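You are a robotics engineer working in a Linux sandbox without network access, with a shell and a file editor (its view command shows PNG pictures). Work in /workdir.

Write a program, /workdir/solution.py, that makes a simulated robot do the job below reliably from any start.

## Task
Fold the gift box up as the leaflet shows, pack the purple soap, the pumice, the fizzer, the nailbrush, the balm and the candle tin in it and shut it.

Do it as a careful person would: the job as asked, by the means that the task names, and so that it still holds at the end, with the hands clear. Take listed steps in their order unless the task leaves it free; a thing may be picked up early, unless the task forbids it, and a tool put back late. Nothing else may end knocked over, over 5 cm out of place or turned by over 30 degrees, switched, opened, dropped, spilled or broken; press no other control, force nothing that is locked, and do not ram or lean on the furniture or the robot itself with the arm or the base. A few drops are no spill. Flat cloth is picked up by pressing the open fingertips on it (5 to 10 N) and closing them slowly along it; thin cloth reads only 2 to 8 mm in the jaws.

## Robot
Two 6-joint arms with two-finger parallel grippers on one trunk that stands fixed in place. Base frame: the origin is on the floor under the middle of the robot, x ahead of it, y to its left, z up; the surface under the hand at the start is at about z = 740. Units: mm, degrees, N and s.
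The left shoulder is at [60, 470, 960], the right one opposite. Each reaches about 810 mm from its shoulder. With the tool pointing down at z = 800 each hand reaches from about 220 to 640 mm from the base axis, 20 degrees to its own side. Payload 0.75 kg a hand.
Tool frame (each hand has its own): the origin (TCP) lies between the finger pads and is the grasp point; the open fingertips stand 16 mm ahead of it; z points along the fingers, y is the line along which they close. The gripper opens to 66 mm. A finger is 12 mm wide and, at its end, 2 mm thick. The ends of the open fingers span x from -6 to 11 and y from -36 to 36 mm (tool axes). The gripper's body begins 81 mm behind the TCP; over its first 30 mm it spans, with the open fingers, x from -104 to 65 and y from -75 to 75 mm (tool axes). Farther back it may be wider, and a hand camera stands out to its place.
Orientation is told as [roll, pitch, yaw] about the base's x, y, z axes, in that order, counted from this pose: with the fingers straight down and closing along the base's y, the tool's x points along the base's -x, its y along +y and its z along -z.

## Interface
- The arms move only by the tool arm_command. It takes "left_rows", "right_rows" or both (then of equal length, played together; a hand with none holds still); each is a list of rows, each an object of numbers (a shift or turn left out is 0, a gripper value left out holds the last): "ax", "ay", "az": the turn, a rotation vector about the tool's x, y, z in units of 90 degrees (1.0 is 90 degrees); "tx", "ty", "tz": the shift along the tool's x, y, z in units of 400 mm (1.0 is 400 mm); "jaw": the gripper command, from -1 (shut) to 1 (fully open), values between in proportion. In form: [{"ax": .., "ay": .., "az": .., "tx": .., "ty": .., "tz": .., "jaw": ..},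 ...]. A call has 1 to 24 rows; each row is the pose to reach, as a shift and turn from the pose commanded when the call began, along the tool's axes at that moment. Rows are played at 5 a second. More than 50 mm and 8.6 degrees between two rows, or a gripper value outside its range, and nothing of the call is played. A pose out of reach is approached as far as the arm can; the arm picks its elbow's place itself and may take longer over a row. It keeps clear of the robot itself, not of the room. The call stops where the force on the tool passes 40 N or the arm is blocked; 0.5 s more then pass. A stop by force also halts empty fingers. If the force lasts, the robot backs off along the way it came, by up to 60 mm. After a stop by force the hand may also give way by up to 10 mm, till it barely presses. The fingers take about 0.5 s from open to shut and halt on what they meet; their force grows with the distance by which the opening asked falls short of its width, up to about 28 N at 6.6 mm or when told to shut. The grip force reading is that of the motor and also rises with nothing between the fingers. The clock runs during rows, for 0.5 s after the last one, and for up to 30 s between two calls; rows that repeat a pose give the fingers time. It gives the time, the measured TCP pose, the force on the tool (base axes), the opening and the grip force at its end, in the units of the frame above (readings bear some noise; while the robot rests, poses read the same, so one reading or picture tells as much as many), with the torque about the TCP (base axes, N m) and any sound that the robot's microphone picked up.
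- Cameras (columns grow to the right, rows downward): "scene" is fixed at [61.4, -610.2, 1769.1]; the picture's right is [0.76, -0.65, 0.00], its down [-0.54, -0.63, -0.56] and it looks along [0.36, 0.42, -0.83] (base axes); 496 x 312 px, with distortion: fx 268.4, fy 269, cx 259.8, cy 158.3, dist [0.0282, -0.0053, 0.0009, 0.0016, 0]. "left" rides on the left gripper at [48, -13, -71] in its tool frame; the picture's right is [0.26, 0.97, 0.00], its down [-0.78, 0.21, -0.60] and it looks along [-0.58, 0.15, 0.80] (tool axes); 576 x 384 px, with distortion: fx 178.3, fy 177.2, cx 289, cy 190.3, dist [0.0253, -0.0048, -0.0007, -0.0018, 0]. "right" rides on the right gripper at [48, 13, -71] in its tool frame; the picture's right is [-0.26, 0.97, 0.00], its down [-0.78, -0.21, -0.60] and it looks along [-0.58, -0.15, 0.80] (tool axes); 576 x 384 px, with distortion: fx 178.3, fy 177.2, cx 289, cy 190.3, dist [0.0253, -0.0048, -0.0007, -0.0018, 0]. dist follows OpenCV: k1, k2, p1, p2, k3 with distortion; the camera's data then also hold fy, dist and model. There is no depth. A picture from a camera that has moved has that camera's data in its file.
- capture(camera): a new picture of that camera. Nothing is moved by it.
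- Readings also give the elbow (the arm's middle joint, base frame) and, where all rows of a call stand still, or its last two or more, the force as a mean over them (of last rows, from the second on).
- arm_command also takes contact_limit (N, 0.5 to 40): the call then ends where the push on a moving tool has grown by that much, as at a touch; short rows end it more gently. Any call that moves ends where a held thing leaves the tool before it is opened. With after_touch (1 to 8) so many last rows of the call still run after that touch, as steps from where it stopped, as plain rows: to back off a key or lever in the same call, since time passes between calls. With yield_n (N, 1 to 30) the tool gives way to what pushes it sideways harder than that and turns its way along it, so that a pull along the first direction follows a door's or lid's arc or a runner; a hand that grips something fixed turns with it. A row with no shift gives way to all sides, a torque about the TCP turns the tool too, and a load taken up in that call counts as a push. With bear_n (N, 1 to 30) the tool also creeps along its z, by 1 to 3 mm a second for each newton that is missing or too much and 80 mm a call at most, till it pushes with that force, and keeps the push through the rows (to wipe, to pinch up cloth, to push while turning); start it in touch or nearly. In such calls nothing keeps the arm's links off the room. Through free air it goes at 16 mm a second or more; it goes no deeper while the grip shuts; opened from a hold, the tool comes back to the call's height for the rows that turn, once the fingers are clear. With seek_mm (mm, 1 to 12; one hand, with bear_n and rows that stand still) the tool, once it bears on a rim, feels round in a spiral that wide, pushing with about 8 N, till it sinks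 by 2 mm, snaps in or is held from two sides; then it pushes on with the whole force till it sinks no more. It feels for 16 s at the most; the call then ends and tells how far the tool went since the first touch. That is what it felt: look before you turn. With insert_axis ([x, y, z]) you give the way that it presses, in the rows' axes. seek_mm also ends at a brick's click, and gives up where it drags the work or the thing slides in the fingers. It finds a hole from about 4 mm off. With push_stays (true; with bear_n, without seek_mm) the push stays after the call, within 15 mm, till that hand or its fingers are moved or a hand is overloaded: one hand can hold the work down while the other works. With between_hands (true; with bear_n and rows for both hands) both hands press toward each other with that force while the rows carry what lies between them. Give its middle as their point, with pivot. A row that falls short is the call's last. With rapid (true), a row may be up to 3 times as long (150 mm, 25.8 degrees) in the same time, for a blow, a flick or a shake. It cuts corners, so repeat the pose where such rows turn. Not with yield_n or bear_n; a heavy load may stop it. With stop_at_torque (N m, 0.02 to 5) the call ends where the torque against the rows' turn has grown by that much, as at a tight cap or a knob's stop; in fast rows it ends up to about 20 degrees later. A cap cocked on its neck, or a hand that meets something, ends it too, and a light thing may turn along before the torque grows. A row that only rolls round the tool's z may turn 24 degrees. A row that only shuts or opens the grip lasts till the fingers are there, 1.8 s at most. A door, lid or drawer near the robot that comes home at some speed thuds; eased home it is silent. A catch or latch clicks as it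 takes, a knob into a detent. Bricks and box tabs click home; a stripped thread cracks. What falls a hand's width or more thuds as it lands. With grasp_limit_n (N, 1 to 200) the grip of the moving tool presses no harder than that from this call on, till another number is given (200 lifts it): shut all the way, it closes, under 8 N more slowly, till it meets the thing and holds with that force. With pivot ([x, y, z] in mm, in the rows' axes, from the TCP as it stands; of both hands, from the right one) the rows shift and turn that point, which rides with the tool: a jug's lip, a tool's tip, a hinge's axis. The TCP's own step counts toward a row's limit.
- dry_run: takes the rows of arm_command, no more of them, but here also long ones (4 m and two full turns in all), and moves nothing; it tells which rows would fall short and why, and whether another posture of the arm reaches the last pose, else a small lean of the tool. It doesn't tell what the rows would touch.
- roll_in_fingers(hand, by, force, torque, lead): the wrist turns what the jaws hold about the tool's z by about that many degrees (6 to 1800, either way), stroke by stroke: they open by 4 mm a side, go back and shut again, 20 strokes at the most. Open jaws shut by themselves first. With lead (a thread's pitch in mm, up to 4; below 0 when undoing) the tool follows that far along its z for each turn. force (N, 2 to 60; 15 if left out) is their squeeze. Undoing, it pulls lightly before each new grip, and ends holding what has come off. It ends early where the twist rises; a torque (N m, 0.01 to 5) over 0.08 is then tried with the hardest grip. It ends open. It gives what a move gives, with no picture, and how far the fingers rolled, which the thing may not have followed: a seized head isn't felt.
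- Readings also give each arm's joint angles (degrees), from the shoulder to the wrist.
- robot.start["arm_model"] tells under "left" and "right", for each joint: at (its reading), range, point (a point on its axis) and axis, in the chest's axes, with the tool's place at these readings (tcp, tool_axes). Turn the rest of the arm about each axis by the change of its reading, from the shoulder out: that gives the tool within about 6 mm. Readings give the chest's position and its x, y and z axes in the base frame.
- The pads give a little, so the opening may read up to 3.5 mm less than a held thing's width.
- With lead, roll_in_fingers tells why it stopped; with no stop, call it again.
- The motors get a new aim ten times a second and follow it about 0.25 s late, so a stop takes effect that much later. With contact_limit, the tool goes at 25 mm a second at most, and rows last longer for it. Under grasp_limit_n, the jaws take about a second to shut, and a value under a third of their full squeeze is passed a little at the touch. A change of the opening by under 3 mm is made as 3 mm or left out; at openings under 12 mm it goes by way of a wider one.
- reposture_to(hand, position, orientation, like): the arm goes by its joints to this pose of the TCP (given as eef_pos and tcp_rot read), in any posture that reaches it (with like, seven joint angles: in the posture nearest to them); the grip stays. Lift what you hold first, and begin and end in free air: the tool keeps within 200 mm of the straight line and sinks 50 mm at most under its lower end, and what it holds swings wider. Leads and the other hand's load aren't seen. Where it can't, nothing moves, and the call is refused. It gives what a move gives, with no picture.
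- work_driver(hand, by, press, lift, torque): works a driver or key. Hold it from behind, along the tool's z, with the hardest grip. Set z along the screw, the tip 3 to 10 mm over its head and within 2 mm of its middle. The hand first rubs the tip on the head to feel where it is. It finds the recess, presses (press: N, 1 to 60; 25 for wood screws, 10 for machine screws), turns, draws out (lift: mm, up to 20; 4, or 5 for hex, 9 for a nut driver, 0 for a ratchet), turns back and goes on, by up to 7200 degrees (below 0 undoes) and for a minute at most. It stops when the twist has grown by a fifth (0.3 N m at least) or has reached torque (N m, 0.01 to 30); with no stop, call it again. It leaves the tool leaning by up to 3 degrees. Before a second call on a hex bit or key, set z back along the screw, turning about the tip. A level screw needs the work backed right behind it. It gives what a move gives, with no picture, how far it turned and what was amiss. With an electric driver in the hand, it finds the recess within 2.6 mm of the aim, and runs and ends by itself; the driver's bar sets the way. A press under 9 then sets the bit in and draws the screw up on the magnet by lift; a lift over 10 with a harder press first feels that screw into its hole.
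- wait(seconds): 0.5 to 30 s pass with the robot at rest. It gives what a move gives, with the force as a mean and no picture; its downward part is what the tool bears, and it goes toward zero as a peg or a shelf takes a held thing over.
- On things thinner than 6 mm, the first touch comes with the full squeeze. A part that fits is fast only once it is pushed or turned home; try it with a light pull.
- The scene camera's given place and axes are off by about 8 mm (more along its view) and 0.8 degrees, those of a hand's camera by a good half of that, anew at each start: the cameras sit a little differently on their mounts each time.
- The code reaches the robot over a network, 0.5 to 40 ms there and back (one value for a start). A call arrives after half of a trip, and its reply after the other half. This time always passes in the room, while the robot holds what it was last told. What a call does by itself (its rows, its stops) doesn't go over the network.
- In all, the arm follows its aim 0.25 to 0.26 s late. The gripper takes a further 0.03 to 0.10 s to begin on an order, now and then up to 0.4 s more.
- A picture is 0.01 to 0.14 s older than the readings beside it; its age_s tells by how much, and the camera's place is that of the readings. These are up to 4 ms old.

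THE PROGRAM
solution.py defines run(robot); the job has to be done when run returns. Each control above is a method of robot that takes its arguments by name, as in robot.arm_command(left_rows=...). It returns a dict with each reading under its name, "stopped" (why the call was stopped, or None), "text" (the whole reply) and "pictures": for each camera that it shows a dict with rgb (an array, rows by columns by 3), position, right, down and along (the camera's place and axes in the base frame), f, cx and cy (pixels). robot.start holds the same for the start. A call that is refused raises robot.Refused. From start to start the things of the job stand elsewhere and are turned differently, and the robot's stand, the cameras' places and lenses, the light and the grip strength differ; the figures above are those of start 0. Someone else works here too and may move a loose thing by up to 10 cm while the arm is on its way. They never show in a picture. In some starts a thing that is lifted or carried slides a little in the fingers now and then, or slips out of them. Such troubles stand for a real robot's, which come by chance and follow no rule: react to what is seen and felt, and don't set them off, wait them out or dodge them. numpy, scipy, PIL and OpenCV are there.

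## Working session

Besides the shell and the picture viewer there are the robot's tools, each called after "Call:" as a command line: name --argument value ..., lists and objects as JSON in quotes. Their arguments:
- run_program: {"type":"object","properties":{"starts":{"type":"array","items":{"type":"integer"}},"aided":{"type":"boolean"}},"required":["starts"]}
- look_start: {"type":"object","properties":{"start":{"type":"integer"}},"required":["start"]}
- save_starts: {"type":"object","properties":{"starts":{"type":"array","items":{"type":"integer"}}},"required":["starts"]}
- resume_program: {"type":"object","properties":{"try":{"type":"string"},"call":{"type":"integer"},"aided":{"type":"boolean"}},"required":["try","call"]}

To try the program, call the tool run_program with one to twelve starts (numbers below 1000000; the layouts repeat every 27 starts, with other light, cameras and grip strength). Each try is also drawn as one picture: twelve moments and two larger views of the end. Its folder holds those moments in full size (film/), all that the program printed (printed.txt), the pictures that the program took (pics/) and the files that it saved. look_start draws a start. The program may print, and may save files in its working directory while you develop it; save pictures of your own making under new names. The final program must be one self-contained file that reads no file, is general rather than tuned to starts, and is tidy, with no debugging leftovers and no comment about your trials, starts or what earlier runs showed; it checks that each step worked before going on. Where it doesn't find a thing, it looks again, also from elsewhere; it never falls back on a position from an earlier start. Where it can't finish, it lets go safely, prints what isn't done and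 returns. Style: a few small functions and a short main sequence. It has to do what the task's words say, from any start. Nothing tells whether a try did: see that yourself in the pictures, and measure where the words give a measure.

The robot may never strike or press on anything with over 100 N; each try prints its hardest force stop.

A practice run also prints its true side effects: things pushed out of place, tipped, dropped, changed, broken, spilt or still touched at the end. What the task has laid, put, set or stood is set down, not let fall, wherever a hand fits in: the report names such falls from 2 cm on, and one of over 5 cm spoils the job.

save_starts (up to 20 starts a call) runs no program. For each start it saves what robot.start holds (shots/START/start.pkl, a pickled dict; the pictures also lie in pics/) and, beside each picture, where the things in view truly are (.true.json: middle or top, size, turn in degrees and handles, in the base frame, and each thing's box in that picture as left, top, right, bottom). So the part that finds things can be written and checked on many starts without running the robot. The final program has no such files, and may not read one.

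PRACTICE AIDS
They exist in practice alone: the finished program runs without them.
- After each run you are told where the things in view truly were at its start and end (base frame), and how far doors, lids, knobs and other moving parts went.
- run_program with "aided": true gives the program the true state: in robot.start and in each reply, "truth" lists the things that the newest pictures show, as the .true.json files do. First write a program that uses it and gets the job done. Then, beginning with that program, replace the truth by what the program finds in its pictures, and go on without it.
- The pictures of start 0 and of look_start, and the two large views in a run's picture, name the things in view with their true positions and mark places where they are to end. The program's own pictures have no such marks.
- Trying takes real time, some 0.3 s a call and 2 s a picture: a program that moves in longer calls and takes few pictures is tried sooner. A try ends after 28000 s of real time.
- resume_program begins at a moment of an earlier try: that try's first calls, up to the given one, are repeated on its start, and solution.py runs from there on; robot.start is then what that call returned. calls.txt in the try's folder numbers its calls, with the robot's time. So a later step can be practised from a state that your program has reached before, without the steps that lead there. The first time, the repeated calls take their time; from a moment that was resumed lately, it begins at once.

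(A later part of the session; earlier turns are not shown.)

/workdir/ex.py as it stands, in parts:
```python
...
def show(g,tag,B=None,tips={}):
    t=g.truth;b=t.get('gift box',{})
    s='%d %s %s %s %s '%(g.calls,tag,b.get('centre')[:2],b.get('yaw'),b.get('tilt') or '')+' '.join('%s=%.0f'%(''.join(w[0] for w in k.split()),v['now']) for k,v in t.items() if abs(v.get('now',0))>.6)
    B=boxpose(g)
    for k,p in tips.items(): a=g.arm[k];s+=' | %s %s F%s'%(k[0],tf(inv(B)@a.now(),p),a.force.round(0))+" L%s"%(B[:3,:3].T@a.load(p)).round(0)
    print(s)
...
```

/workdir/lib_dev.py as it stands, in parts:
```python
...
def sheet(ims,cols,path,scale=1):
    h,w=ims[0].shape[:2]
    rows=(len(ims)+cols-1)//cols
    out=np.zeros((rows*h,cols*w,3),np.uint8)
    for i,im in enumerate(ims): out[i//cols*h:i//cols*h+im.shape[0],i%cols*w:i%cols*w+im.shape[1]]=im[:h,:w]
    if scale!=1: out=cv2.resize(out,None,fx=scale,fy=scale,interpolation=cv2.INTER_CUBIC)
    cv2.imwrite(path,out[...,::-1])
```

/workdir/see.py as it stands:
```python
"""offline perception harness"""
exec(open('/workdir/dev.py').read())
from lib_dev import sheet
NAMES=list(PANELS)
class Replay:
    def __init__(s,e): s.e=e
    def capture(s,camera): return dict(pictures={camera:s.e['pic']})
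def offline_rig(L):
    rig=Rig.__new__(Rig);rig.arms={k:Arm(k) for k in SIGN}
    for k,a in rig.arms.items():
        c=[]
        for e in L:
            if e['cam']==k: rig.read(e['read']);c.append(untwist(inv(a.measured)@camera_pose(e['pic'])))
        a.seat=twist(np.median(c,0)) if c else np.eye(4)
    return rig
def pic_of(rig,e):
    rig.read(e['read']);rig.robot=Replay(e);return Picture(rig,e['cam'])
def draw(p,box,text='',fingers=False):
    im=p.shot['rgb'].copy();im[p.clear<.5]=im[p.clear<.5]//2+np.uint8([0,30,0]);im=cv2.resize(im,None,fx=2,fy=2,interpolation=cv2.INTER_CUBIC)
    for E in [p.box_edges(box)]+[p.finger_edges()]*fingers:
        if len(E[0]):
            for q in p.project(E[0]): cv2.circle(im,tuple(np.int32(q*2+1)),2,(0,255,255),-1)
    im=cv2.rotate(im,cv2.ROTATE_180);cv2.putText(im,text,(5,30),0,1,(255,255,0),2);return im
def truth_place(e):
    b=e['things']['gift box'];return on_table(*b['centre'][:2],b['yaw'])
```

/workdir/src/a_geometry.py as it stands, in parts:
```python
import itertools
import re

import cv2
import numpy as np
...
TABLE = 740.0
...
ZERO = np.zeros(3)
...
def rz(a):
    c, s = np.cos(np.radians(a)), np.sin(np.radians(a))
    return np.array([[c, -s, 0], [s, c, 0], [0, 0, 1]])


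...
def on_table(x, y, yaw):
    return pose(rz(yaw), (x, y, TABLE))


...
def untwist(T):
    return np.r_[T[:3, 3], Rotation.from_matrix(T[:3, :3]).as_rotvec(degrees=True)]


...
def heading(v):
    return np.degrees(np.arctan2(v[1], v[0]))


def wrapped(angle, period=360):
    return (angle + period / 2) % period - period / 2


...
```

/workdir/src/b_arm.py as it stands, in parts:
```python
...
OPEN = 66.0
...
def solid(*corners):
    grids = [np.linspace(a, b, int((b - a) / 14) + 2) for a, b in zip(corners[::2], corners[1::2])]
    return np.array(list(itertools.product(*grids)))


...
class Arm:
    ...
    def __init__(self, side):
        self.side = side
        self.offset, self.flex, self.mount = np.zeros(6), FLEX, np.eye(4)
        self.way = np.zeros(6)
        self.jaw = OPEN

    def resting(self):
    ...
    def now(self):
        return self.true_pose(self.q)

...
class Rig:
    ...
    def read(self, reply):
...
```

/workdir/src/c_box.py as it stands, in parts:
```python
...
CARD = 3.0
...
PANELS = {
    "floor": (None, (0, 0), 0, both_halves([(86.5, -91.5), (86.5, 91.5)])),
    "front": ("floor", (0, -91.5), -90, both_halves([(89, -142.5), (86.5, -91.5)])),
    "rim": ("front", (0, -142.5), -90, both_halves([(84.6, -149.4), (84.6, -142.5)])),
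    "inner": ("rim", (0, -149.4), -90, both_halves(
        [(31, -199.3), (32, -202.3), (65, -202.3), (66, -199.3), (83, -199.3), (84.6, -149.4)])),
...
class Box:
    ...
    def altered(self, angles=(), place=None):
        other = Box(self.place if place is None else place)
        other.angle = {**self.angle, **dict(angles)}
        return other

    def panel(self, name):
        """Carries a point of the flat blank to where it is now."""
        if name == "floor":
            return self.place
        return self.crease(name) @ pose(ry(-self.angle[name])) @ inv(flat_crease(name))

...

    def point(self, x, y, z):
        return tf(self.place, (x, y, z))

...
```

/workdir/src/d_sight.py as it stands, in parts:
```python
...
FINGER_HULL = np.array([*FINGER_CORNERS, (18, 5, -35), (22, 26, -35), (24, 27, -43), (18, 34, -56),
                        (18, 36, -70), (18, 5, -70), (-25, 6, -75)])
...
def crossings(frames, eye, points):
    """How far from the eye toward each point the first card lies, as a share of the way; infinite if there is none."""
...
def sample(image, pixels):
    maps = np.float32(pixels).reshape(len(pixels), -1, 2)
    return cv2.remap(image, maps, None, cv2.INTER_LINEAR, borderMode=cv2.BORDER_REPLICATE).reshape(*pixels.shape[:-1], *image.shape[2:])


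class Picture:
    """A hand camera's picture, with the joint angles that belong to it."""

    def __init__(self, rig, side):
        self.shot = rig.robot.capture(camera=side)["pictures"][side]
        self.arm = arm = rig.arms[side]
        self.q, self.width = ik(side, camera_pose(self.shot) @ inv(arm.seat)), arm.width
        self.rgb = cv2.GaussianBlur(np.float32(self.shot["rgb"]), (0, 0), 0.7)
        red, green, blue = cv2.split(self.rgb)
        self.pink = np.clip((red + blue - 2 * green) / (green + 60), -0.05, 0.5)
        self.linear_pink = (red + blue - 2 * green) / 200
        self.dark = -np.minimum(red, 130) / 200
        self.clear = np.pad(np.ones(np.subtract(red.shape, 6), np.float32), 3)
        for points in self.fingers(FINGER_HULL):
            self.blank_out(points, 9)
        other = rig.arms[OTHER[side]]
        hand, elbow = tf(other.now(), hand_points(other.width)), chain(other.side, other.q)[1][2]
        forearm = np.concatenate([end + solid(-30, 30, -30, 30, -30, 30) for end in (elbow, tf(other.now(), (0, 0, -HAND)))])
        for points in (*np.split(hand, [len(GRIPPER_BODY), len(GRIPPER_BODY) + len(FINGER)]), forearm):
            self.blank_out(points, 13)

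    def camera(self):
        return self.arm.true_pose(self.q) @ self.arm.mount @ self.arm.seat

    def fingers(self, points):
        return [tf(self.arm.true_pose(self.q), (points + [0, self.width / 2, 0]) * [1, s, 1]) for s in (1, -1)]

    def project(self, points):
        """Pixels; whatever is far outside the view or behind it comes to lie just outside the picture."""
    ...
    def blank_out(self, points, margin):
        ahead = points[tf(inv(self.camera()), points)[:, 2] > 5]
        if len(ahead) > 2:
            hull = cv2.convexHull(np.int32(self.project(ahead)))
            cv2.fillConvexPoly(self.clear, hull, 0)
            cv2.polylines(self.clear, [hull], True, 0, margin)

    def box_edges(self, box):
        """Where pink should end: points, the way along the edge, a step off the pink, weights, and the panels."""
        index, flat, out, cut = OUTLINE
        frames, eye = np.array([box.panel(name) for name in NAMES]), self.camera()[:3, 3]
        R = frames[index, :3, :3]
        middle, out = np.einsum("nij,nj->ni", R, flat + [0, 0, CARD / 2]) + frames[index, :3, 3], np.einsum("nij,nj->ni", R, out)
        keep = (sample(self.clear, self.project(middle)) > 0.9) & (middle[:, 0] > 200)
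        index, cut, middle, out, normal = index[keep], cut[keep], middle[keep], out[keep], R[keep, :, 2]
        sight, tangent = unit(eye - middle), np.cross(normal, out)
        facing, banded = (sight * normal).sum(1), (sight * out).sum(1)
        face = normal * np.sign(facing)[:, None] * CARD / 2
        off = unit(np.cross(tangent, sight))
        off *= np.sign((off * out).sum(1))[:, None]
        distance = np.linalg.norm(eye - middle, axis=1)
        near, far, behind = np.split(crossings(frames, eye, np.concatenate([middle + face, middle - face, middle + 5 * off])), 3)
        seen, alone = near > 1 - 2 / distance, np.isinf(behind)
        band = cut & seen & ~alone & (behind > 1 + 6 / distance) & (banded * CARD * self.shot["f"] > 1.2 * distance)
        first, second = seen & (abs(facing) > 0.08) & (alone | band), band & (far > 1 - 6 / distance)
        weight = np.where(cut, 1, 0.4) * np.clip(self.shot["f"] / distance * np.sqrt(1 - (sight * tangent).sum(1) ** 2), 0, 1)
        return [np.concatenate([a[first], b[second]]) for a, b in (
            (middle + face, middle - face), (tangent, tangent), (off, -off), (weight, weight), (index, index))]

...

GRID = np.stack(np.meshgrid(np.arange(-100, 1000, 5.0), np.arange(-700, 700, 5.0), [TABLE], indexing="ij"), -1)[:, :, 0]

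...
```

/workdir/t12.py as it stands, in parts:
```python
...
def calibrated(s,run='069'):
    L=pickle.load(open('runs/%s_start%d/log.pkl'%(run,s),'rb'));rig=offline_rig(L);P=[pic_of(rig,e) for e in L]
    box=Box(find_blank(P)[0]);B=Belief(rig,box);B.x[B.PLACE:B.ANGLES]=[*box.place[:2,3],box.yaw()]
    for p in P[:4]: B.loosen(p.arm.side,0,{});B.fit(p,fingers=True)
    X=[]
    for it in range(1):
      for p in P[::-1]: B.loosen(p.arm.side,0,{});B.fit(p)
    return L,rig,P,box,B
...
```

```bash
cd /workdir; df -h /workdir | tail -1; du -sh runs; ls runs/069_start28/pics | head -5; cat > t13.py <<'E'
exec(open('t12.py').read().split("if __name__")[0])
IT=['purple soap','pumice','balm','fizzer','nailbrush','candle tin']
from collections import defaultdict
R=defaultdict(list)
def ch(c): return np.log(c[...,[0,2]]+4)-np.log(c[...,1:2]+4)
for s in (28,36,39,45,46,51):
    L,rig,P,box,B=calibrated(s);T=L[-1]['things']
    fl=tf(box.place,solid(-75,75,-180,340,3,3)[::2])
    for side in SIGN:
        pk=[];PP=[p for p in P if p.arm.side==side]
        for p in PP:
            q=p.project(fl);k=(sample(p.clear,q)>.9)&(fl[:,0]>230)
            pk.append(sample(p.rgb,q)[k])
        w=np.median(ch(np.concatenate(pk)),0);g=np.median(np.concatenate(pk),0)
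        print(s,side,g,(w*100).round(),[tuple((np.median(ch(a)-w,0)*100).round().astype(int).tolist()) for a in pk if len(a)>10],(np.percentile(ch(np.concatenate(pk))-w,[2,98],axis=0)*100).round().ravel())
        for p in PP:
            for n in IT:
                if n not in T: continue
                t=T[n];F=on_table(*t['centre'][:2],t['yaw']);a,b,h=t['size'];pts=tf(F,np.array([(x*a,y*b,h) for x in np.linspace(-.3,.3,9) for y in np.linspace(-.25,.25,7)]))
                q=p.project(pts);d=np.linalg.norm(p.camera()[:3,3]-pts.mean(0))
                if sample(p.clear,q).min()<.9 or d>430: continue
                ring=tf(F,np.array([(60*np.cos(a),60*np.sin(a),0) for a in np.linspace(0,6.28,40)]));qr=p.project(ring);k=sample(p.clear,qr)>.9
                c=sample(p.rgb,q).mean(0);tb=np.median(sample(p.rgb,qr)[k],0)
                R[n].append([*(ch(c)-w),np.log(c[1]/tb[1]),*(ch(c)-ch(tb))]);R['table'].append([*(ch(tb)-w),np.log(tb[1]/g[1]),0,0])
for n,v in R.items(): v=np.array(v)*100;print('%-12s'%n,len(v),'med',np.median(v,0).round(),'min',v.min(0).round(),'max',v.max(0).round())
E
python3 t13.py
```

```text
/dev/vda        252G  2.5G   79G   4% /
1.1G	runs
000_left.json
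000_left.png
000_right.json
000_right.png
000_scene.json
28 left [202.9 144.7 152.5] [33.  5.] [(0, 0), (0, 0), (0, 0), (0, 0), (1, 0), (0, 0)] [-2. -2.  4.  1.]
28 right [203.3 141.6 146. ] [35.  3.] [(0, 0), (0, 0), (0, -1), (0, 0), (0, 0), (0, 0), (0, 0)] [-1. -3.  4.  1.]
36 left [200.9 154.6 173.4] [26. 11.] [(0, 0), (0, 0), (1, 0), (0, 0), (0, 0), (0, 0), (0, 0)] [-1. -1.  4.  1.]
36 right [221.3 159.8 171.7] [32.  7.] [(0, 0), (0, 0), (0, 0), (0, 0), (0, 0), (0, 0)] [-1. -2.  3.  1.]
39 left [227.4 163.3 172. ] [32.  5.] [(0, 0), (0, 0), (0, 0), (0, 0), (1, 0), (-1, 0)] [ -7. -11.   3.   1.]
39 right [217.7 145.7 148.6] [39.  2.] [(0, 0), (0, 0), (0, 0), (0, 0), (0, 0), (0, 0), (0, 0)] [-2. -2.  2.  1.]
45 left [205.6 149.2 160.2] [31.  7.] [(0, 0), (0, 0), (1, 0), (0, 0), (0, 0), (1, 0), (0, 0)] [-2. -6.  5.  1.]
45 right [194.5 140.6 146.7] [32.  4.] [(0, 0), (0, 0), (1, 0), (0, 0), (0, 0), (0, 0), (0, 0)] [-2. -4.  5.  1.]
46 left [215.9 153.9 158.7] [33.  3.] [(0, 0), (-1, 0), (0, 0), (0, 0), (1, 0), (0, 0)] [-2. -2.  3.  1.]
46 right [209.  147.1 150.5] [35.  2.] [(0, 0), (0, 0), (1, -1), (0, 0), (0, 0), (0, 0), (0, 0)] [-2. -9.  5.  1.]
51 left [221.9 168.3 187.2] [27. 10.] [(0, 0), (0, 0), (-1, 0), (0, 0), (1, 0), (0, 0)] [-2. -3.  2.  1.]
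51 right [184.3 143.2 159.9] [25. 11.] [(0, 0), (0, 0), (0, 0), (0, 0), (0, 0), (0, 0)] [-1. -1.  1.  1.]
balm         14 med [-26. -10. 102. -30.  28.] min [-28. -12.  89. -32.  25.] max [-24.  -9. 111. -24.  31.]
table        82 med [  2. -38. -80.   0.   0.] min [  -6.  -44. -115.    0.    0.] max [  6. -25. -53.   0.   0.]
purple soap  13 med [-21.   0.  96. -24.  38.] min [-22.  -2.  80. -26.  29.] max [-20.   1. 109. -21.  40.]
pumice       15 med [-27.  -9.  78. -29.  29.] min [-28. -11.  66. -33.  22.] max [-25.  -9.  85. -27.  33.]
fizzer       14 med [-57.  15.  80. -58.  50.] min [-60.  14.  68. -60.  47.] max [-55.  16.  86. -56.  54.]
candle tin   15 med [-15. -57.  82. -17. -18.] min [-15. -60.  69. -20. -28.] max [-13. -54.  92. -13. -15.]
nailbrush    11 med [-22. -27.  66. -23.  11.] min [-23. -28.  49. -25.   3.] max [-19. -25.  82. -16.  16.]
```

```bash
cd /workdir; python3 - <<'E'
s=open('src/d_sight.py').read()
s=s.replace("""        near, far, behind = np.split(crossings(frames, eye, np.concatenate([middle + face, middle - face, middle + 5 * off])), 3)
        seen, alone = near > 1 - 2 / distance, np.isinf(behind)
""","""        probes = np.concatenate([middle + face, middle - face, middle + 0.7 * off, middle + 5 * off])
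        near, far, beside, behind = np.split(crossings(frames, eye, probes), 4)
        seen, alone = near > 1 - 2 / distance, np.isinf(beside) & np.isinf(behind)
""")
s=s.replace("""        for points in self.fingers(FINGER_HULL):
            self.blank_out(points, 9)
""","""        for points in (*self.fingers(FINGER_HULL), tf(arm.now(), arm.load)):
            self.blank_out(points, 9)
""")
s=s.replace("""    def box_edges(self, box):""","""    def plan(self, image, grid):
        \"\"\"An image's values at points of the room, and whether they show.\"\"\"
        pixels = self.project(grid)
        return sample(image, pixels), sample(self.clear, pixels)

    def likeness(self, hue, other_hue, tolerance):
        \"\"\"1 where the picture is not dark and has a hue between these two; hues count from that of the card.\"\"\"
        rgb = cv2.GaussianBlur(self.rgb, (0, 0), 1)
        away, span = hue_of(rgb) - self.arm.card_hue - hue, np.subtract(other_hue, hue)
        away -= np.clip(away @ span / (span @ span + 1e-9), 0, 1)[..., None] * span
        return np.float32(np.clip((tolerance - np.linalg.norm(away, axis=2)) / 0.04 + 0.5, 0, 1) * (rgb.max(2) > 55))

    def box_edges(self, box):""")
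s=s[:s.index("GRID = np.stack")]
s=s.replace("""class Picture:""","""def hue_of(rgb):
    return np.log((rgb[..., ::2] + 4) / (rgb[..., 1:2] + 4))


class Picture:""")
s+='''# Length, width and height of the things to pack, whether they are round, and the two ends of their range of hues.
ITEMS = {
    "pumice": (66, 42, 21, False, (-0.27, -0.09), (-0.25, -0.12)),
    "purple soap": (62, 44, 20, False, (-0.27, -0.12), (-0.05, 0.42)),
    "balm": (40, 40, 19, True, (-0.27, -0.09), (-0.25, -0.12)),
    "nailbrush": (72, 30, 23, False, (-0.23, -0.24), (-0.19, -0.31)),
    "candle tin": (50, 50, 19, True, (-0.16, -0.52), (-0.13, -0.64)),
    "fizzer": (44, 44, 19, True, (-0.52, 0.12), (-0.62, 0.18)),
}
WOOD = (0, -0.28), (0.04, -0.44)


def grid(low, high, cell, height=0):
    axes = np.arange(low[0], high[0], float(cell)), np.arange(low[1], high[1], float(cell)), [TABLE + height]
    return np.stack(np.meshgrid(*axes, indexing="ij"), -1)[:, :, 0]


def stencil(shapes, cell, reach):
    """Convex shapes drawn round the middle of a square of a plan's cells."""
    half = int(reach / cell)
    image = np.zeros((2 * half + 1, 2 * half + 1), np.float32)
    for points in shapes:
        cv2.fillConvexPoly(image, cv2.convexHull(np.int32(16 * (half + points[:, 1::-1] / cell))), 1, shift=4)
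    return image


def best_match(plan, points, stencils):
    """The best score of the stencils, given by their turn, anywhere on a plan, and that place."""
    best = []
    for yaw, image in stencils.items():
        fits = cv2.filter2D(np.float32(plan), -1, image, borderType=cv2.BORDER_CONSTANT)
        best.append((fits.max(), on_table(*points[np.unravel_index(fits.argmax(), fits.shape)][:2], yaw)))
    return max(best, key=lambda b: b[0])


def find_box(pictures, box):
    """The place of the box, folded as it is, on a plan of all the pink seen."""
    points, plan = grid((-100, -700), (1000, 700), 5), 0
    for picture in pictures:
        pink, clear = picture.plan(picture.pink, points)
        plan = plan + clear * np.clip((pink - np.percentile(pink[clear > 0.9], 10) - 0.2) * 10, -1, 1)
    shapes = box.altered(place=np.eye(4)).corners()
    return best_match(np.clip(plan, -1, 1), points, {
        yaw: stencil([shape @ rz(-yaw) for shape in shapes], 5, 400) for yaw in range(0, 360, 4)})[1]


def item_corners(name):
    """Points round the top and the foot of a thing, in its own frame."""
    length, width, height, is_round = ITEMS[name][:4]
    ring = [rz(a)[:2, 0] for a in range(0, 360, 15)] if is_round else [(1, 1), (1, -1), (-1, -1), (-1, 1)]
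    return np.array([(x * length / 2, y * width / 2, z) for z in (height, 0) for x, y in ring])


def find_item(picture, name):
    """How well a thing shows in a picture, up to 1, and its place."""
    height, is_round, *hues = ITEMS[name][2:]
    image, eye, corners = picture.likeness(*hues, 0.11), picture.camera()[:3, 3], item_corners(name)
    corners[:, 2] = (corners[:, 2] - height) * (0.2 if is_round else 0.7)
    points, yaws, slant = grid((170, -620), (850, 620), 4, height), range(0, 180, 15), ZERO
    for cell in (4, 1):
        stencils = {}
        for yaw in [0] if is_round else yaws:
            inside = stencil([corners @ rz(-yaw) + corners[:, 2:] * slant], cell, 72)
            ring = cv2.dilate(inside, np.ones((3, 3)), iterations=int(8 / cell)) - inside
            stencils[yaw] = inside / inside.sum() - ring / ring.sum()
        like, clear = picture.plan(image, points)
        score, place = best_match(like * clear + 0.5 * (1 - clear), points, stencils)
        centre, yaw = place[:3, 3] + [0, 0, height], heading(place[:3, 0])
        points, yaws = grid(centre - 80, centre + 80, 1, height), yaw + np.arange(-24, 25, 3)
        slant = (centre - eye) / (eye - centre)[2]
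    return score, place


def survey_table(pictures, box):
    """Points where bare table shows, and points of the leaflet's stand: the large thing behind the box."""
    points, bare, seen = grid((150, -620), (850, 620), 8), 0, 0
    for picture in pictures:
        wood, clear = picture.plan(picture.likeness(*WOOD, 0.09), points)
        bare, seen = bare + wood * clear, seen + clear
    bare = bare > 0.3 * seen
    covered = np.uint8(~bare & (points[..., 0] > 540) & (abs(points[..., 1]) < 480))
    for shape in box.corners():
        cv2.fillConvexPoly(covered, np.int32((shape - points[0, 0])[:, 1::-1] / 8 + 0.5), 0)
    return points[bare], points[cv2.morphologyEx(covered, cv2.MORPH_OPEN, np.ones((13, 13))) > 0]
'''
open('src/d_sight.py','w').write(s)
s=open('src/c_box.py').read()
s=s.replace("""    def point(self""","""    def corners(self):
        return [tf(self.panel(name), [(x, y, CARD / 2) for x, y in PANELS[name][3]]) for name in PANELS]

    def point(self""")
open('src/c_box.py','w').write(s)
s=open('src/b_arm.py').read()
s=s.replace("""        self.jaw = OPEN
""","""        self.jaw, self.load = OPEN, np.zeros((0, 3))
""",1)
open('src/b_arm.py','w').write(s)
E
sed -i 's/box=Box(find_blank(P)\[0\])/box=Box(np.eye(4));box.place=find_box(P,box)/' t12.py
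cat > t14.py <<'E'
exec(open('t12.py').read().split("if __name__")[0])
ims=[]
for s in (28,36,39,45,46,51):
    L,rig,P,box,B=calibrated(s);T=L[-1]['things']
    fl=tf(box.place,solid(-75,75,-180,340,3,3))
    for side,arm in rig.arms.items():
        arm.card_hue=np.median(np.concatenate([hue_of(c[k>.9]) for c,k in (p.plan(p.rgb,fl) for p in P if p.arm is arm)]),0)
    print(s,untwist(inv(truth_place(L[-1]))@box.place)[[0,1,5]])
    for n in ITEMS:
        if n not in T: continue
        t=T[n];F=on_table(*t['centre'][:2],t['yaw']);t0=time.time()
        R=sorted([(*find_item(p,n),i) for i,p in enumerate(P)],key=lambda r:-r[0]);o=''
        for sc,pl,i in R[:3]: e=pl[:2,3]-F[:2,3];o+=' | %d %.2f %4.0f %4.0f %3.0f'%(i,sc,*e,0 if ITEMS[n][3] else wrapped(heading(pl[:3,0])-t['yaw'],180))
        print('  %-12s'%n,o,'| false %.2f'%max([r[0] for r in R if np.linalg.norm(r[1][:2,3]-F[:2,3])>30]+[0]),'%.1fs'%(time.time()-t0))
    bare,leaf=survey_table(P,box);im=np.zeros((300,500,3),np.uint8)
    for pts,c in ((bare,(120,80,40)),(leaf,(255,255,255))):
        for x,y,_ in pts: cv2.circle(im,(int((750-y)/3),int((1000-x)/3)),2,c,-1)
    ims.append(im)
sheet(ims,3,'v/a.png',.8)
E
python3 t14.py
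```

```text
28 [-3.5 -0.2 -0.3]
  pumice        | 4 0.82   -4   -5   4 | 7 0.81 -446  297  40 | 2 0.81   -6   -2   4 | false 0.81 1.1s
  purple soap   | 2 0.87   -4   -1  -1 | 4 0.82  135   19  11 | 6 0.72 -316 -972 -43 | false 0.82 1.1s
  balm          | 0 0.88   -5   -3   0 | 4 0.86   -3   -5   0 | 10 0.85   -3   -5   0 | false 0.59 0.4s
  nailbrush     | 1 0.64    0   -6  12 | 12 0.61    2  -18  24 | 11 0.57    3   -5  18 | false 0.52 1.1s
  candle tin    | 3 0.83   -3   -5   0 | 5 0.75   -4   -4   0 | 1 0.71    0   -6   0 | false 0.26 0.4s
  fizzer        | 1 0.90   -4    2   0 | 3 0.88   -5   -3   0 | 6 0.68    0   16   0 | false 0.26 0.4s
36 [-3.9  3.6 -0.6]
  pumice        | 2 0.82    7   -8   4 | 10 0.78  238 -251  16 | 1 0.71  365 -753 -77 | false 0.78 1.1s
  purple soap   | 4 0.89    7   -9   0 | 2 0.82  -89  -22 -90 | 7 0.66   85 -240 -42 | false 0.82 1.1s
  balm          | 4 0.89    4  -12   0 | 0 0.87    4  -11   0 | 2 0.84    4  -12   0 | false 0.61 0.3s
  nailbrush     | 2 0.67  501  516 -30 | 6 0.66   -7  -12  24 | 1 0.60   -3   -4  12 | false 0.67 1.1s
  candle tin    | 1 0.85   -7   -5   0 | 6 0.83   -8   -6   0 | 3 0.83   -7   -3   0 | false 0.25 0.3s
  fizzer        | 11 0.82  -13   -1   0 | 12 0.71   -8    5   0 | 9 0.62  -13   -1   0 | false 0.25 0.3s
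39 [-2.4  1.5  0.7]
  pumice        | 0 0.87   -5    0   3 | 8 0.86   -5    2   3 | 2 0.84   -5    0   3 | false 0.65 1.1s
  purple soap   | 0 0.87 -290   45 -42 | 8 0.86 -291   46 -42 | 2 0.84 -290   44 -39 | false 0.87 1.1s
  balm          | 2 0.87   -9    0   0 | 4 0.87   -7   -3   0 | 10 0.86   -7   -1   0 | false 0.62 0.3s
  nailbrush     | 12 0.71   -2   -2  16 | 1 0.65    1   -1  10 | 3 0.65    0   -1  -8 | false 0.64 1.1s
  candle tin    | 1 0.84   -1    1   0 | 3 0.83    0    2   0 | 5 0.72   -2    4   0 | false 0.26 0.3s
  fizzer        | 1 0.91   -2    3   0 | 3 0.90   -2    3   0 | 6 0.66   -4   27   0 | false 0.24 0.3s
45 [-5.5 -2.7 -0.7]
  pumice        | 2 0.87   -4   -3   1 | 7 0.83 -224  194 -26 | 10 0.81   -1   -1   7 | false 0.83 1.1s
  purple soap   | 12 0.89   -5   -2   2 | 8 0.88   -4   -1  -4 | 0 0.88   -4   -1  -1 | false 0.87 1.1s
  balm          | 13 0.82   -4   -2   0 | 10 0.79   -3   -1   0 | 8 0.70   -4   -1   0 | false 0.64 0.3s
  nailbrush     | 11 0.70   10   -8   3 | 2 0.69   54  543  30 | 1 0.69   -1   -4   6 | false 0.69 1.1s
  candle tin    | 3 0.83   -7   -1   0 | 5 0.72   -8   -1   0 | 12 0.60   -6  -12   0 | false 0.27 0.3s
  fizzer        | 3 0.93  -10   -1   0 | 1 0.92  -10    2   0 | 9 0.83  -10    5   0 | false 0.24 0.3s
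46 [-5.   1.5  0.2]
  pumice        | 2 0.87   -5   -4   0 | 13 0.80   -7   -1  -9 | 6 0.72  451 -767 -87 | false 0.72 1.0s
  purple soap   | 4 0.88   -5   -6  -2 | 0 0.86   -8   -1   4 | 2 0.85 -186    9  25 | false 0.85 1.1s
  balm          | 2 0.91   -4   -4   0 | 0 0.89   -7   -1   0 | 4 0.76   -5   -5   0 | false 0.65 0.3s
  nailbrush     | 7 0.68 -137 1033 -63 | 2 0.68  467  573 -63 | 1 0.66   -4   -7   9 | false 0.68 1.1s
  candle tin    | 1 0.87   -3   -3   0 | 12 0.81   -1  -10   0 | 3 0.71   -3   -4   0 | false 0.25 0.3s
  fizzer        | 3 0.91   -7   -2   0 | 1 0.91   -6    3   0 | 9 0.81   -7    9   0 | false 0.27 0.3s
51 [ 1.7 -0.6 -0.1]
  pumice        | 0 0.88    0   -2   1 | 13 0.84   -1    1  -8 | 2 0.83   -1   -1   1 | false 0.76 1.1s
  purple soap   | 0 0.86 -108 -189  -3 | 13 0.85 -109 -184 -12 | 2 0.82 -109 -188  -9 | false 0.86 1.1s
  balm          | 0 0.89   -2   -4   0 | 2 0.85   -3   -4   0 | 4 0.83   -2   -3   0 | false 0.62 0.3s
  nailbrush     | 1 0.68 -110 -312  42 | 7 0.66 -350  982  45 | 5 0.61   -1    5  -3 | false 0.68 1.1s
  candle tin    | 3 0.82   -4    0   0 | 6 0.79   -4    0   0 | 12 0.77   -2   -4   0 | false 0.24 0.3s
  fizzer        | 1 0.90   -4    7   0 | 6 0.72   -2   16   0 | 3 0.68   -2   -1   0 | false 0.26 0.3s
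```

View /workdir/v/a.png

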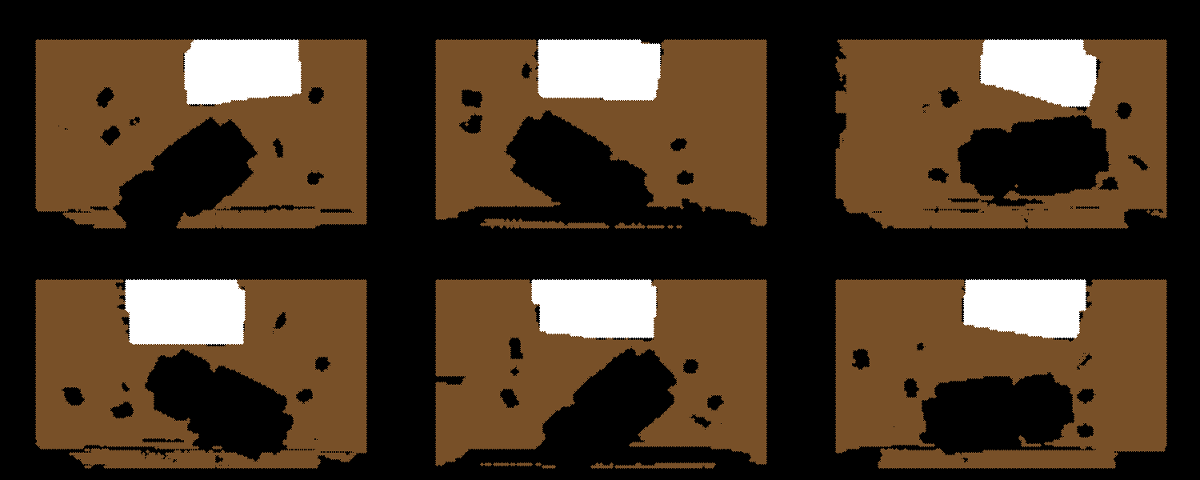

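```bash
cd /workdir; cat > t15.py <<'E'
exec(open('t12.py').read().split("if __name__")[0])
ims=[]
for s in (28,39,45,46,51):
    L,rig,P,box,B=calibrated(s);T=L[-1]['things']
    fl=tf(box.place,solid(-75,75,-180,340,3,3))
    for side,arm in rig.arms.items():
        arm.card_hue=np.median(np.concatenate([hue_of(c[k>.9]) for c,k in (p.plan(p.rgb,fl) for p in P if p.arm is arm)]),0)
    for n in ('nailbrush','purple soap'):
        t=T[n];F=on_table(*t['centre'][:2],t['yaw']);G=tf(F,grid((-55,-55),(55,55),.6,t['size'][2]-TABLE))
        c=[(np.linalg.norm((p.camera()[:3,3]-G[90,90])[:2])/(p.camera()[2,3]-760),i) for i,p in enumerate(P) if p.plan(p.clear,G)[1][40:-40,50:-50].min()>.5]
        p=P[min(c)[1]];rgb=p.plan(p.rgb,G)[0];h=hue_of(cv2.GaussianBlur(p.rgb,(0,0),1))-p.arm.card_hue;h=p.plan(np.float32(h),G)[0]
        a=np.uint8(rgb);cv2.putText(a,'%.2f'%min(c)[0],(2,12),0,.4,(255,255,0));ims.append(a)
        for k,(lo,hi) in enumerate(((-.35,.1),(-.5,.5))): ims.append(cv2.applyColorMap(np.uint8(np.clip((h[...,k]-lo)/(hi-lo),0,1)*255),cv2.COLORMAP_JET)[...,::-1])
        if n!='nailbrush': print(np.median(h[(h[...,1]>.25)],0)*100)
sheet(ims,6,'v/a.png',1.1)
E
python3 t15.py
```

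```text
[-7.9 31.9]
[-7.7 28.5]
[-9.8 31.1]
[-6.7 32.5]Traceback (most recent call last):
  File "/workdir/t15.py", line 11, in <module>
    p=P[min(c)[1]];rgb=p.plan(p.rgb,G)[0];h=hue_of(cv2.GaussianBlur(p.rgb,(0,0),1))-p.arm.card_hue;h=p.plan(np.float32(h),G)[0]
        ~~~^^^
ValueError: min() iterable argument is empty
```

View /workdir/v/a.png

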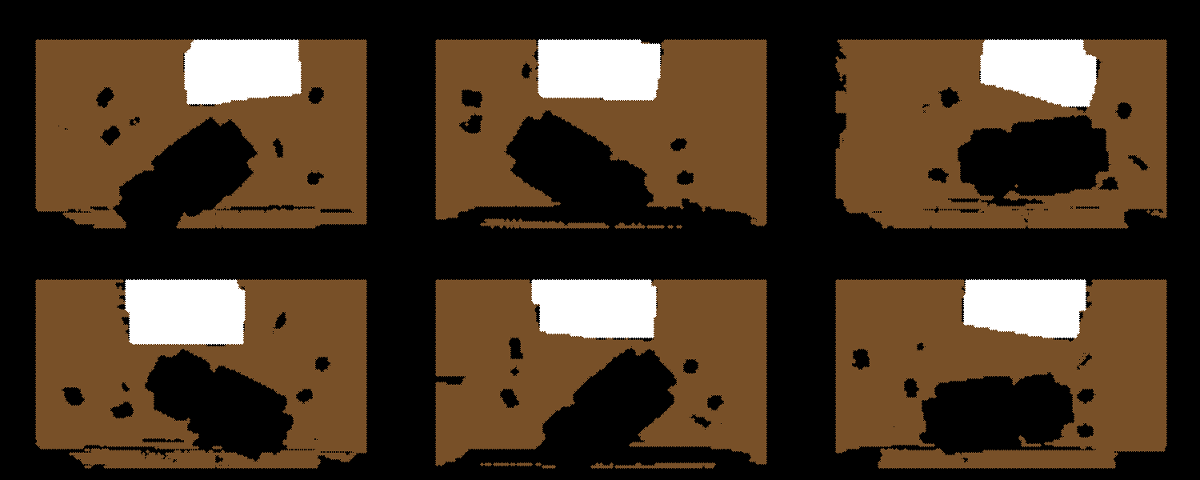

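```bash
cd /workdir; sed -i 's/(28,39,45,46,51)/(28,39,45,46)/' t15.py; python3 t15.py
```

```text
[-7.9 31.9]
[-7.7 28.5]
[-9.8 31.1]
[-6.7 32.5]
```

View /workdir/v/a.png

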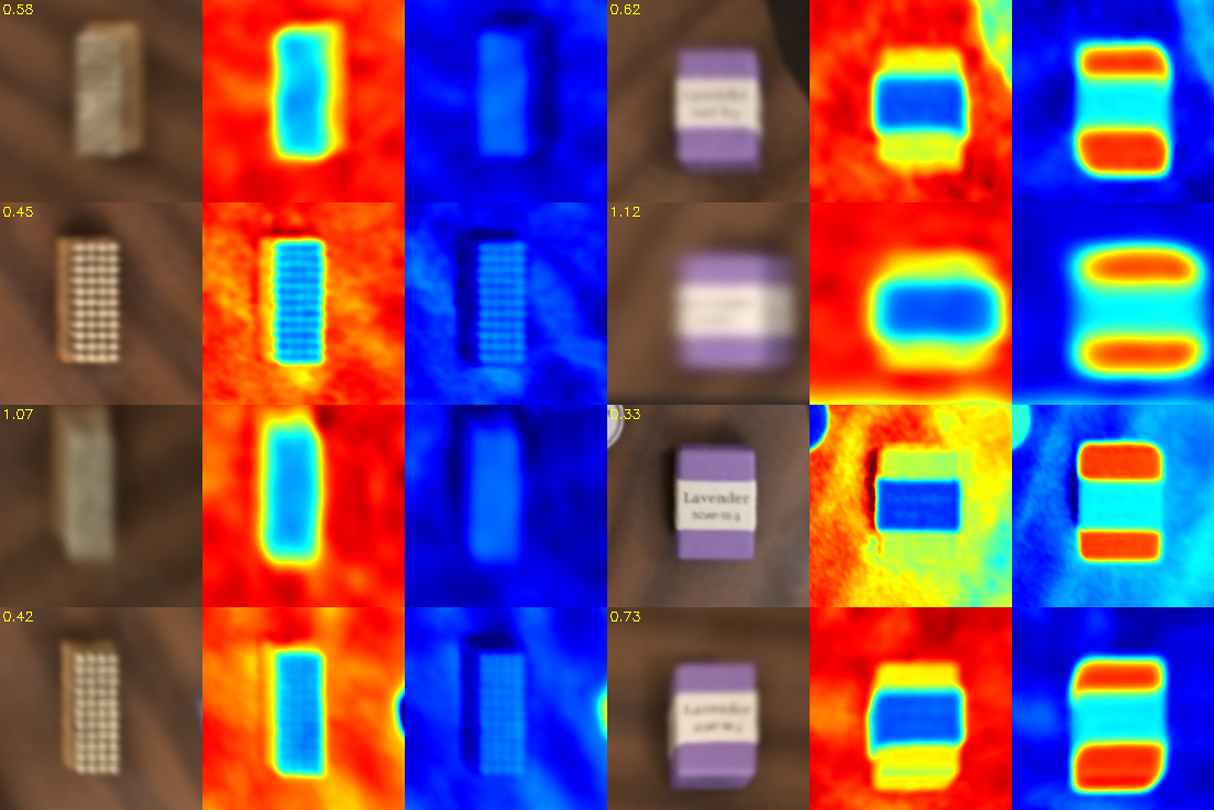

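```bash
cd /workdir; python3 - <<'E'
s=open('src/d_sight.py').read()
a=s.index("    def likeness");b=s.index("    def box_edges")
s=s[:a]+'''    def likeness(self, hue, tolerance):
        """1 where the picture is not dark and has this hue; hues count from that of the card."""
        rgb = cv2.GaussianBlur(self.rgb, (0, 0), 0.8)
        away = np.linalg.norm(hue_of(rgb) - self.arm.card_hue - hue, axis=2)
        return np.float32(np.clip((tolerance - away) / 0.04 + 0.5, 0, 1) * (rgb.max(2) > 55))

'''+s[b:]
a=s.index("# Length, width");b=s.index("def grid")
s=s[:a]+'''def block(length, width, middle=0):
    return np.array([(middle + x * length / 2, y * width / 2, 0) for x, y in ((1, 1), (1, -1), (-1, -1), (-1, 1))])


def disc(width):
    return np.array([rz(a)[:, 0] * width / 2 for a in range(0, 360, 15)])


# A thing to pack: its outline and height; the patches that have its hue, and how far down its sides that goes.
Item = namedtuple("Item", "outline height patches hue depth")
ITEMS = {
    "pumice": Item(block(66, 42), 21, [block(65, 41)], (-0.27, -0.10), 15),
    "purple soap": Item(block(62, 44), 20, [block(17, 44, -22.5), block(17, 44, 22.5)], (-0.08, 0.32), 13),
    "balm": Item(disc(40), 19, [disc(40)], (-0.27, -0.10), 3),
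    "nailbrush": Item(block(72, 30), 23, [block(66, 26)], (-0.22, -0.28), 7),
    "candle tin": Item(disc(50), 19, [disc(49)], (-0.15, -0.59), 3),
    "fizzer": Item(disc(44), 19, [disc(45)], (-0.57, 0.15), 13),
}
WOOD = (0.01, -0.34)


def is_round(name):
    return len(ITEMS[name].outline) > 4


'''+s[b:]
a=s.index("def item_corners");b=s.index("def survey_table")
s=s[:a]+'''def find_item(picture, name, leaflet):
    """How well a thing shows in a picture, up to 1, and its place."""
    item, eye = ITEMS[name], picture.camera()[:3, 3]
    image, yaws, slant = picture.likeness(item.hue, 0.11), range(0, 180, 15), ZERO
    points = grid((190, -620), (830, 620), 4, item.height)
    for cell in (4, 1):
        stencils = {}
        for yaw in [0] if is_round(name) else yaws:
            tops = [patch @ rz(-yaw) for patch in item.patches]
            inside = stencil([np.r_[top, top + item.depth * slant] for top in tops], cell, 64)
            ring = cv2.dilate(inside, np.ones((3, 3)), iterations=int(8 / cell)) - inside
            stencils[yaw] = inside / inside.sum() - ring / ring.sum()
        like, clear = picture.plan(image, points)
        clear *= (np.linalg.norm(points - eye, axis=2) < 1.7 * (eye - points)[..., 2]) & (sample(leaflet.gaps, leaflet.cells(points)) > 0)
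        score, place = best_match(like * clear + 0.4 * (1 - clear), points, stencils)
        centre, yaw = place[:3, 3] + [0, 0, item.height], heading(place[:3, 0])
        points, yaws = grid(centre - 70, centre + 70, 1, item.height), yaw + np.arange(-21, 22, 3)
        slant = (eye - centre) / (eye - centre)[2]
    return score, place


'''+s[b:]
s=s[:s.index("def survey_table")]+'''class Table:
    """A map of where the table is bare, and of how far each spot is from the leaflet: the large thing behind the box."""

    CELL, CORNER = 8, (150, -620)

    def __init__(self, pictures, box):
        points, bare, seen = grid(self.CORNER, (850, 620), self.CELL), 0, 0
        for picture in pictures:
            wood, clear = picture.plan(picture.likeness(WOOD, 0.15), points)
            bare, seen = bare + wood * clear, seen + clear
        self.bare = np.float32(bare > 0.3 * seen)
        covered = np.uint8((self.bare == 0) & (points[..., 0] > 540) & (abs(points[..., 1]) < 480))
        for shape in box.corners():
            cv2.fillConvexPoly(covered, np.int32(self.cells(shape) + 0.5), 0)
        leaflet = cv2.morphologyEx(covered, cv2.MORPH_OPEN, np.ones((13, 13)))
        self.gaps = np.minimum(cv2.distanceTransform(1 - leaflet, cv2.DIST_L2, 5) * self.CELL, 100)

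    def cells(self, points):
        return (points[..., :2] - self.CORNER)[..., ::-1] / self.CELL

    def gap(self, points):
        """How near points come to the leaflet, which leans back."""
        return sample(self.gaps, self.cells(points - (points[..., 2:] - TABLE) * [0.3, 0, 0]))
'''
s=s.replace("def find_item(picture, name, leaflet)","def find_item(picture, name, table)").replace("(sample(leaflet.gaps, leaflet.cells(points)) > 0)","(table.gap(points) > 0)")
open('src/d_sight.py','w').write(s)
s=open('src/a_geometry.py').read()
s=s.replace("import re\n","import re\nfrom collections import namedtuple\n")
open('src/a_geometry.py','w').write(s)
s=open('t14.py').read()
s=s.replace("    print(s,untw","    table=Table(P,box)\n    print(s,untw").replace("find_item(p,n)","find_item(p,n,table)").replace("ITEMS[n][3]","is_round(n)")
s=s[:s.index("    bare,leaf")]
open('t14.py','w').write(s)
E
python3 t14.py
```

```text
28 [-3.5 -0.2 -0.3]
  pumice        | 4 0.81   -4   -5   4 | 2 0.79   -6   -2   7 | 3 0.46   28 -701 -44 | false 0.46 1.0s
  purple soap   | 2 0.56   -4   -2  -4 | 8 0.25   -3   -3   5 | 1 0.19   25  -48 -22 | false 0.19 1.0s
  balm          | 0 0.86   -6   -3   0 | 4 0.85   -3   -4   0 | 2 0.56  -49   89   0 | false 0.56 0.4s
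  nailbrush     | 1 0.78   -1   -4   3 | 11 0.73   -2    0   6 | 9 0.71   -3   -2   3 | false 0.25 1.0s
  candle tin    | 3 0.81   -4   -5   0 | 1 0.73    0   -6   0 | 5 0.73   -5   -4   0 | false 0.24 0.3s
  fizzer        | 3 0.79   -5   -4   0 | 1 0.73   -3   -1   0 | 13 0.55   -2    1   0 | false 0.21 0.3s
36 [-3.9  3.6 -0.6]
  pumice        | 2 0.82    7   -7   4 | 0 0.43  134 -283 -77 | 9 0.43  116 -638  82 | false 0.43 0.9s
  purple soap   | 4 0.63    6   -8   3 | 2 0.53    6   -9   3 | 0 0.18 -454   75  12 | false 0.18 0.9s
  balm          | 4 0.85    3  -12   0 | 0 0.82    4  -11   0 | 2 0.56 -207  179   0 | false 0.56 0.3s
  nailbrush     | 1 0.75   -7   -2   0 | 4 0.23  317  968 -27 | 5 0.21  197 -357 -27 | false 0.23 0.9s
  candle tin    | 1 0.83   -7   -6   0 | 3 0.78   -8   -3   0 | 9 0.72   -9   -4   0 | false 0.20 0.3s
  fizzer        | 11 0.75  -11   -2   0 | 9 0.55   -7   -4   0 | 7 0.20 -216  241   0 | false 0.20 0.3s
39 [-2.4  1.5  0.7]
  pumice        | 0 0.87   -5    1   0 | 8 0.86   -5    2   3 | 2 0.83   -5    0   3 | false 0.53 0.9s
  purple soap   | 0 0.56   -9   -1  -0 | 8 0.53  -17   -3  -9 | 4 0.41   -6    1   3 | false 0.22 0.9s
  balm          | 4 0.83   -7   -3   0 | 2 0.83  -10    0   0 | 8 0.63 -243  -37   0 | false 0.63 0.3s
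  nailbrush     | 1 0.83   -1    0   4 | 3 0.82   -1    1   4 | 4 0.43  277 1099  -8 | false 0.43 0.9s
  candle tin    | 1 0.82   -1    1   0 | 3 0.81    0    2   0 | 5 0.72   -3    4   0 | false 0.24 0.3s
  fizzer        | 3 0.82   -3    2   0 | 1 0.79   -3    2   0 | 13 0.44   -2    4   0 | false 0.20 0.3s
45 [-5.5 -2.7 -0.7]
  pumice        | 2 0.87   -5   -3   1 | 1 0.48  213 -585  61 | 5 0.47  212 -591  70 | false 0.48 0.9s
  purple soap   | 12 0.66   -5   -1   2 | 10 0.65   -5    0   5 | 2 0.65   -6   -3  -1 | false 0.17 0.9s
  balm          | 10 0.77   -4   -2   0 | 8 0.69   -3   -2   0 | 0 0.61  -49  175   0 | false 0.61 0.3s
  nailbrush     | 1 0.84   -6   -2   0 | 5 0.81   -7   -2   3 | 3 0.63   -6   -1   6 | false 0.28 0.9s
  candle tin    | 3 0.80   -7    0   0 | 5 0.72   -8    0   0 | 10 0.23   10  573   0 | false 0.23 0.3s
  fizzer        | 9 0.80   -9    1   0 | 3 0.79   -9    0   0 | 1 0.76   -9    0   0 | false 0.21 0.3s
46 [-5.   1.5  0.2]
  pumice        | 2 0.86   -5   -4   3 | 8 0.72   -9   -2   9 | 10 0.63   -6    0   6 | false 0.52 0.9s
  purple soap   | 4 0.60   -5   -4   1 | 2 0.48   -6   -3   4 | 0 0.40   -8   -4  -2 | false 0.16 0.9s
  balm          | 2 0.90   -5   -4   0 | 0 0.89   -7   -1   0 | 4 0.76   -5   -5   0 | false 0.67 0.4s
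  nailbrush     | 1 0.83   -3   -3   0 | 3 0.76   -4   -3   3 | 13 0.69   -3   -1   0 | false 0.38 0.9s
  candle tin    | 1 0.85   -3   -3   0 | 3 0.71   -3   -4   0 | 5 0.62   -1    0   0 | false 0.20 0.3s
  fizzer        | 3 0.79   -6   -2   0 | 1 0.74   -5    0   0 | 9 0.69   -6    7   0 | false 0.22 0.3s
51 [ 1.7 -0.6 -0.1]
  pumice        | 0 0.87    0   -2   1 | 2 0.82   -2   -2  -2 | 8 0.75   -3   -2  -2 | false 0.48 0.9s
  purple soap   | 4 0.42   -1   -5  -3 | 2 0.21  -33   -1 -48 | 12 0.16 -300 -1181   3 | false 0.21 0.9s
  balm          | 0 0.86   -3   -4   0 | 2 0.81   -4   -4   0 | 4 0.81   -2   -3   0 | false 0.64 0.3s
  nailbrush     | 5 0.80   -3    1   0 | 3 0.78   -2    0   0 | 1 0.21 -396  211 -48 | false 0.21 0.9s
  candle tin    | 3 0.79   -5    0   0 | 9 0.74   -4    1   0 | 11 0.69   -3    3   0 | false 0.24 0.3s
  fizzer        | 1 0.80   -5    3   0 | 3 0.60   -5    2   0 | 11 0.53   -5    6   0 | false 0.21 0.3s
```

```bash
cd /workdir; python3 - <<'E'
s=open('src/d_sight.py').read()
s=s.replace('"outline height patches hue depth"','"outline height patches hue tolerance depth"')
s=s.replace("(-0.27, -0.10), 15)","(-0.27, -0.10), 0.11, 15)").replace("(-0.08, 0.32), 13)","(-0.08, 0.32), 0.21, 13)").replace("(-0.27, -0.10), 3)","(-0.27, -0.10), 0.11, 3)").replace("(-0.22, -0.28), 7)","(-0.22, -0.28), 0.11, 7)").replace("(-0.15, -0.59), 3)","(-0.15, -0.59), 0.13, 3)").replace("(-0.57, 0.15), 13)","(-0.57, 0.15), 0.19, 13)")
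s=s.replace("picture.likeness(item.hue, 0.11)","picture.likeness(item.hue, item.tolerance)").replace("inside / inside.sum() - ring / ring.sum()","inside / inside.sum() - 1.6 * ring / ring.sum()").replace("0.4 * (1 - clear)","0.3 * (1 - clear)")
s=s.replace("the patches that have its hue, and how far down its sides that goes.","the patches that have about its hue, and how far down its sides that goes.")
open('src/d_sight.py','w').write(s)
E
python3 t14.py | cut -c1-62,86-110
```

```text
28 [-3.5 -0.2 -0.3]
  pumice        | 4 0.81   -4   -5   4 | 2 0.79   -6   -2   4 | false 0.35 1.1s
  purple soap   | 2 0.70   -3   -2  -1 | 8 0.25  -45   22  14 | false 0.25 1.1s
  balm          | 0 0.85   -6   -3   0 | 4 0.85   -3   -4   0 | false 0.48 0.4s
  nailbrush     | 1 0.78   -1   -4   3 | 11 0.72   -2    0   6 | false 0.15 1.1s
  candle tin    | 3 0.84   -3   -5   0 | 5 0.75   -5   -5   0 | false 0.14 0.4s
  fizzer        | 3 0.85   -5   -4   0 | 1 0.83   -3   -1   0  | false 0.12 0.4s
36 [-3.9  3.6 -0.6]
  pumice        | 2 0.81    7   -8   1 | 4 0.35  187 -192 -11 | false 0.35 1.0s
  purple soap   | 4 0.74    7   -9   0 | 2 0.67    7   -8   0  | false 0.06 1.0s
  balm          | 4 0.84    3  -12   0 | 0 0.81    4  -11   0 | false 0.42 0.4s
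  nailbrush     | 1 0.75   -7   -2   0 | 5 0.21  362 -329 -30  | false 0.21 1.0s
  candle tin    | 1 0.84   -7   -6   0 | 3 0.81   -8   -3   0 | false 0.09 0.4s
  fizzer        | 11 0.81   -9   -3   0 | 9 0.52   -8   -4   0 | false 0.09 0.3s
39 [-2.4  1.5  0.7]
  pumice        | 0 0.87   -5    1   0 | 8 0.86   -5    2   3 | false 0.40 1.0s
  purple soap   | 0 0.76   -9   -1  -0 | 8 0.64  -14   -2  -6 | false 0.24 1.1s
  balm          | 4 0.83   -7   -3   0 | 2 0.83  -10    0   0  | false 0.52 0.4s
  nailbrush     | 1 0.83   -1    0   1 | 3 0.82   -1    1   4 | false 0.32 1.0s
  candle tin    | 1 0.85    0    1   0 | 3 0.84    0    2   0 | false 0.13 0.4s
  fizzer        | 3 0.88   -2    2   0 | 1 0.85   -3    2   0  | false 0.10 0.4s
45 [-5.5 -2.7 -0.7]
  pumice        | 2 0.86   -5   -3   1 | 10 0.39  -59 -183  31 | false 0.39 1.0s
  purple soap   | 2 0.75   -6   -3  -1 | 12 0.75   -5   -1   22 | false 0.06 1.0s
  balm          | 10 0.77   -4   -2   0 | 8 0.66   -5   -1   00 | false 0.54 0.4s
  nailbrush     | 1 0.83   -6   -2   0 | 5 0.81   -7   -2   3 | false 0.21 1.0s
  candle tin    | 3 0.83   -7   -1   0 | 5 0.73   -9   -1   0  | false 0.14 0.4s
  fizzer        | 3 0.86   -9    0   0 | 9 0.86   -9    1   0 | false 0.12 0.4s
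46 [-5.   1.5  0.2]
  pumice        | 2 0.86   -5   -4   0 | 8 0.70   -9   -2   9  | false 0.41 1.0s
  purple soap   | 4 0.71   -5   -5   1 | 2 0.61   -5   -4   1 | false 0.09 1.0s
  balm          | 2 0.89   -5   -4   0 | 0 0.87   -7   -1   0 | false 0.58 0.4s
  nailbrush     | 1 0.83   -3   -3   0 | 3 0.75   -4   -3   3  | false 0.11 1.0s
  candle tin    | 1 0.87   -3   -3   0 | 3 0.73   -3   -4   0 | false 0.10 0.4s
  fizzer        | 3 0.86   -6   -2   0 | 1 0.84   -5    0   0 | false 0.10 0.4s
51 [ 1.7 -0.6 -0.1]
  pumice        | 0 0.87    0   -2   1 | 2 0.82   -2   -2  -2 | false 0.34 1.0s
  purple soap   | 4 0.43    0   -5  -3 | 2 0.15   -2  -10   9 | false 0.06 1.0s
  balm          | 0 0.85   -3   -4   0 | 4 0.81   -2   -3   0 | false 0.50 0.4s
  nailbrush     | 5 0.80   -3    1   0 | 3 0.78   -2    0   0  | false 0.13 1.0s
  candle tin    | 3 0.82   -4    1   0 | 9 0.77   -4    1   0  | false 0.13 0.4s
  fizzer        | 1 0.86   -4    4   0 | 3 0.59   -4    2   0  | false 0.12 0.4s
```

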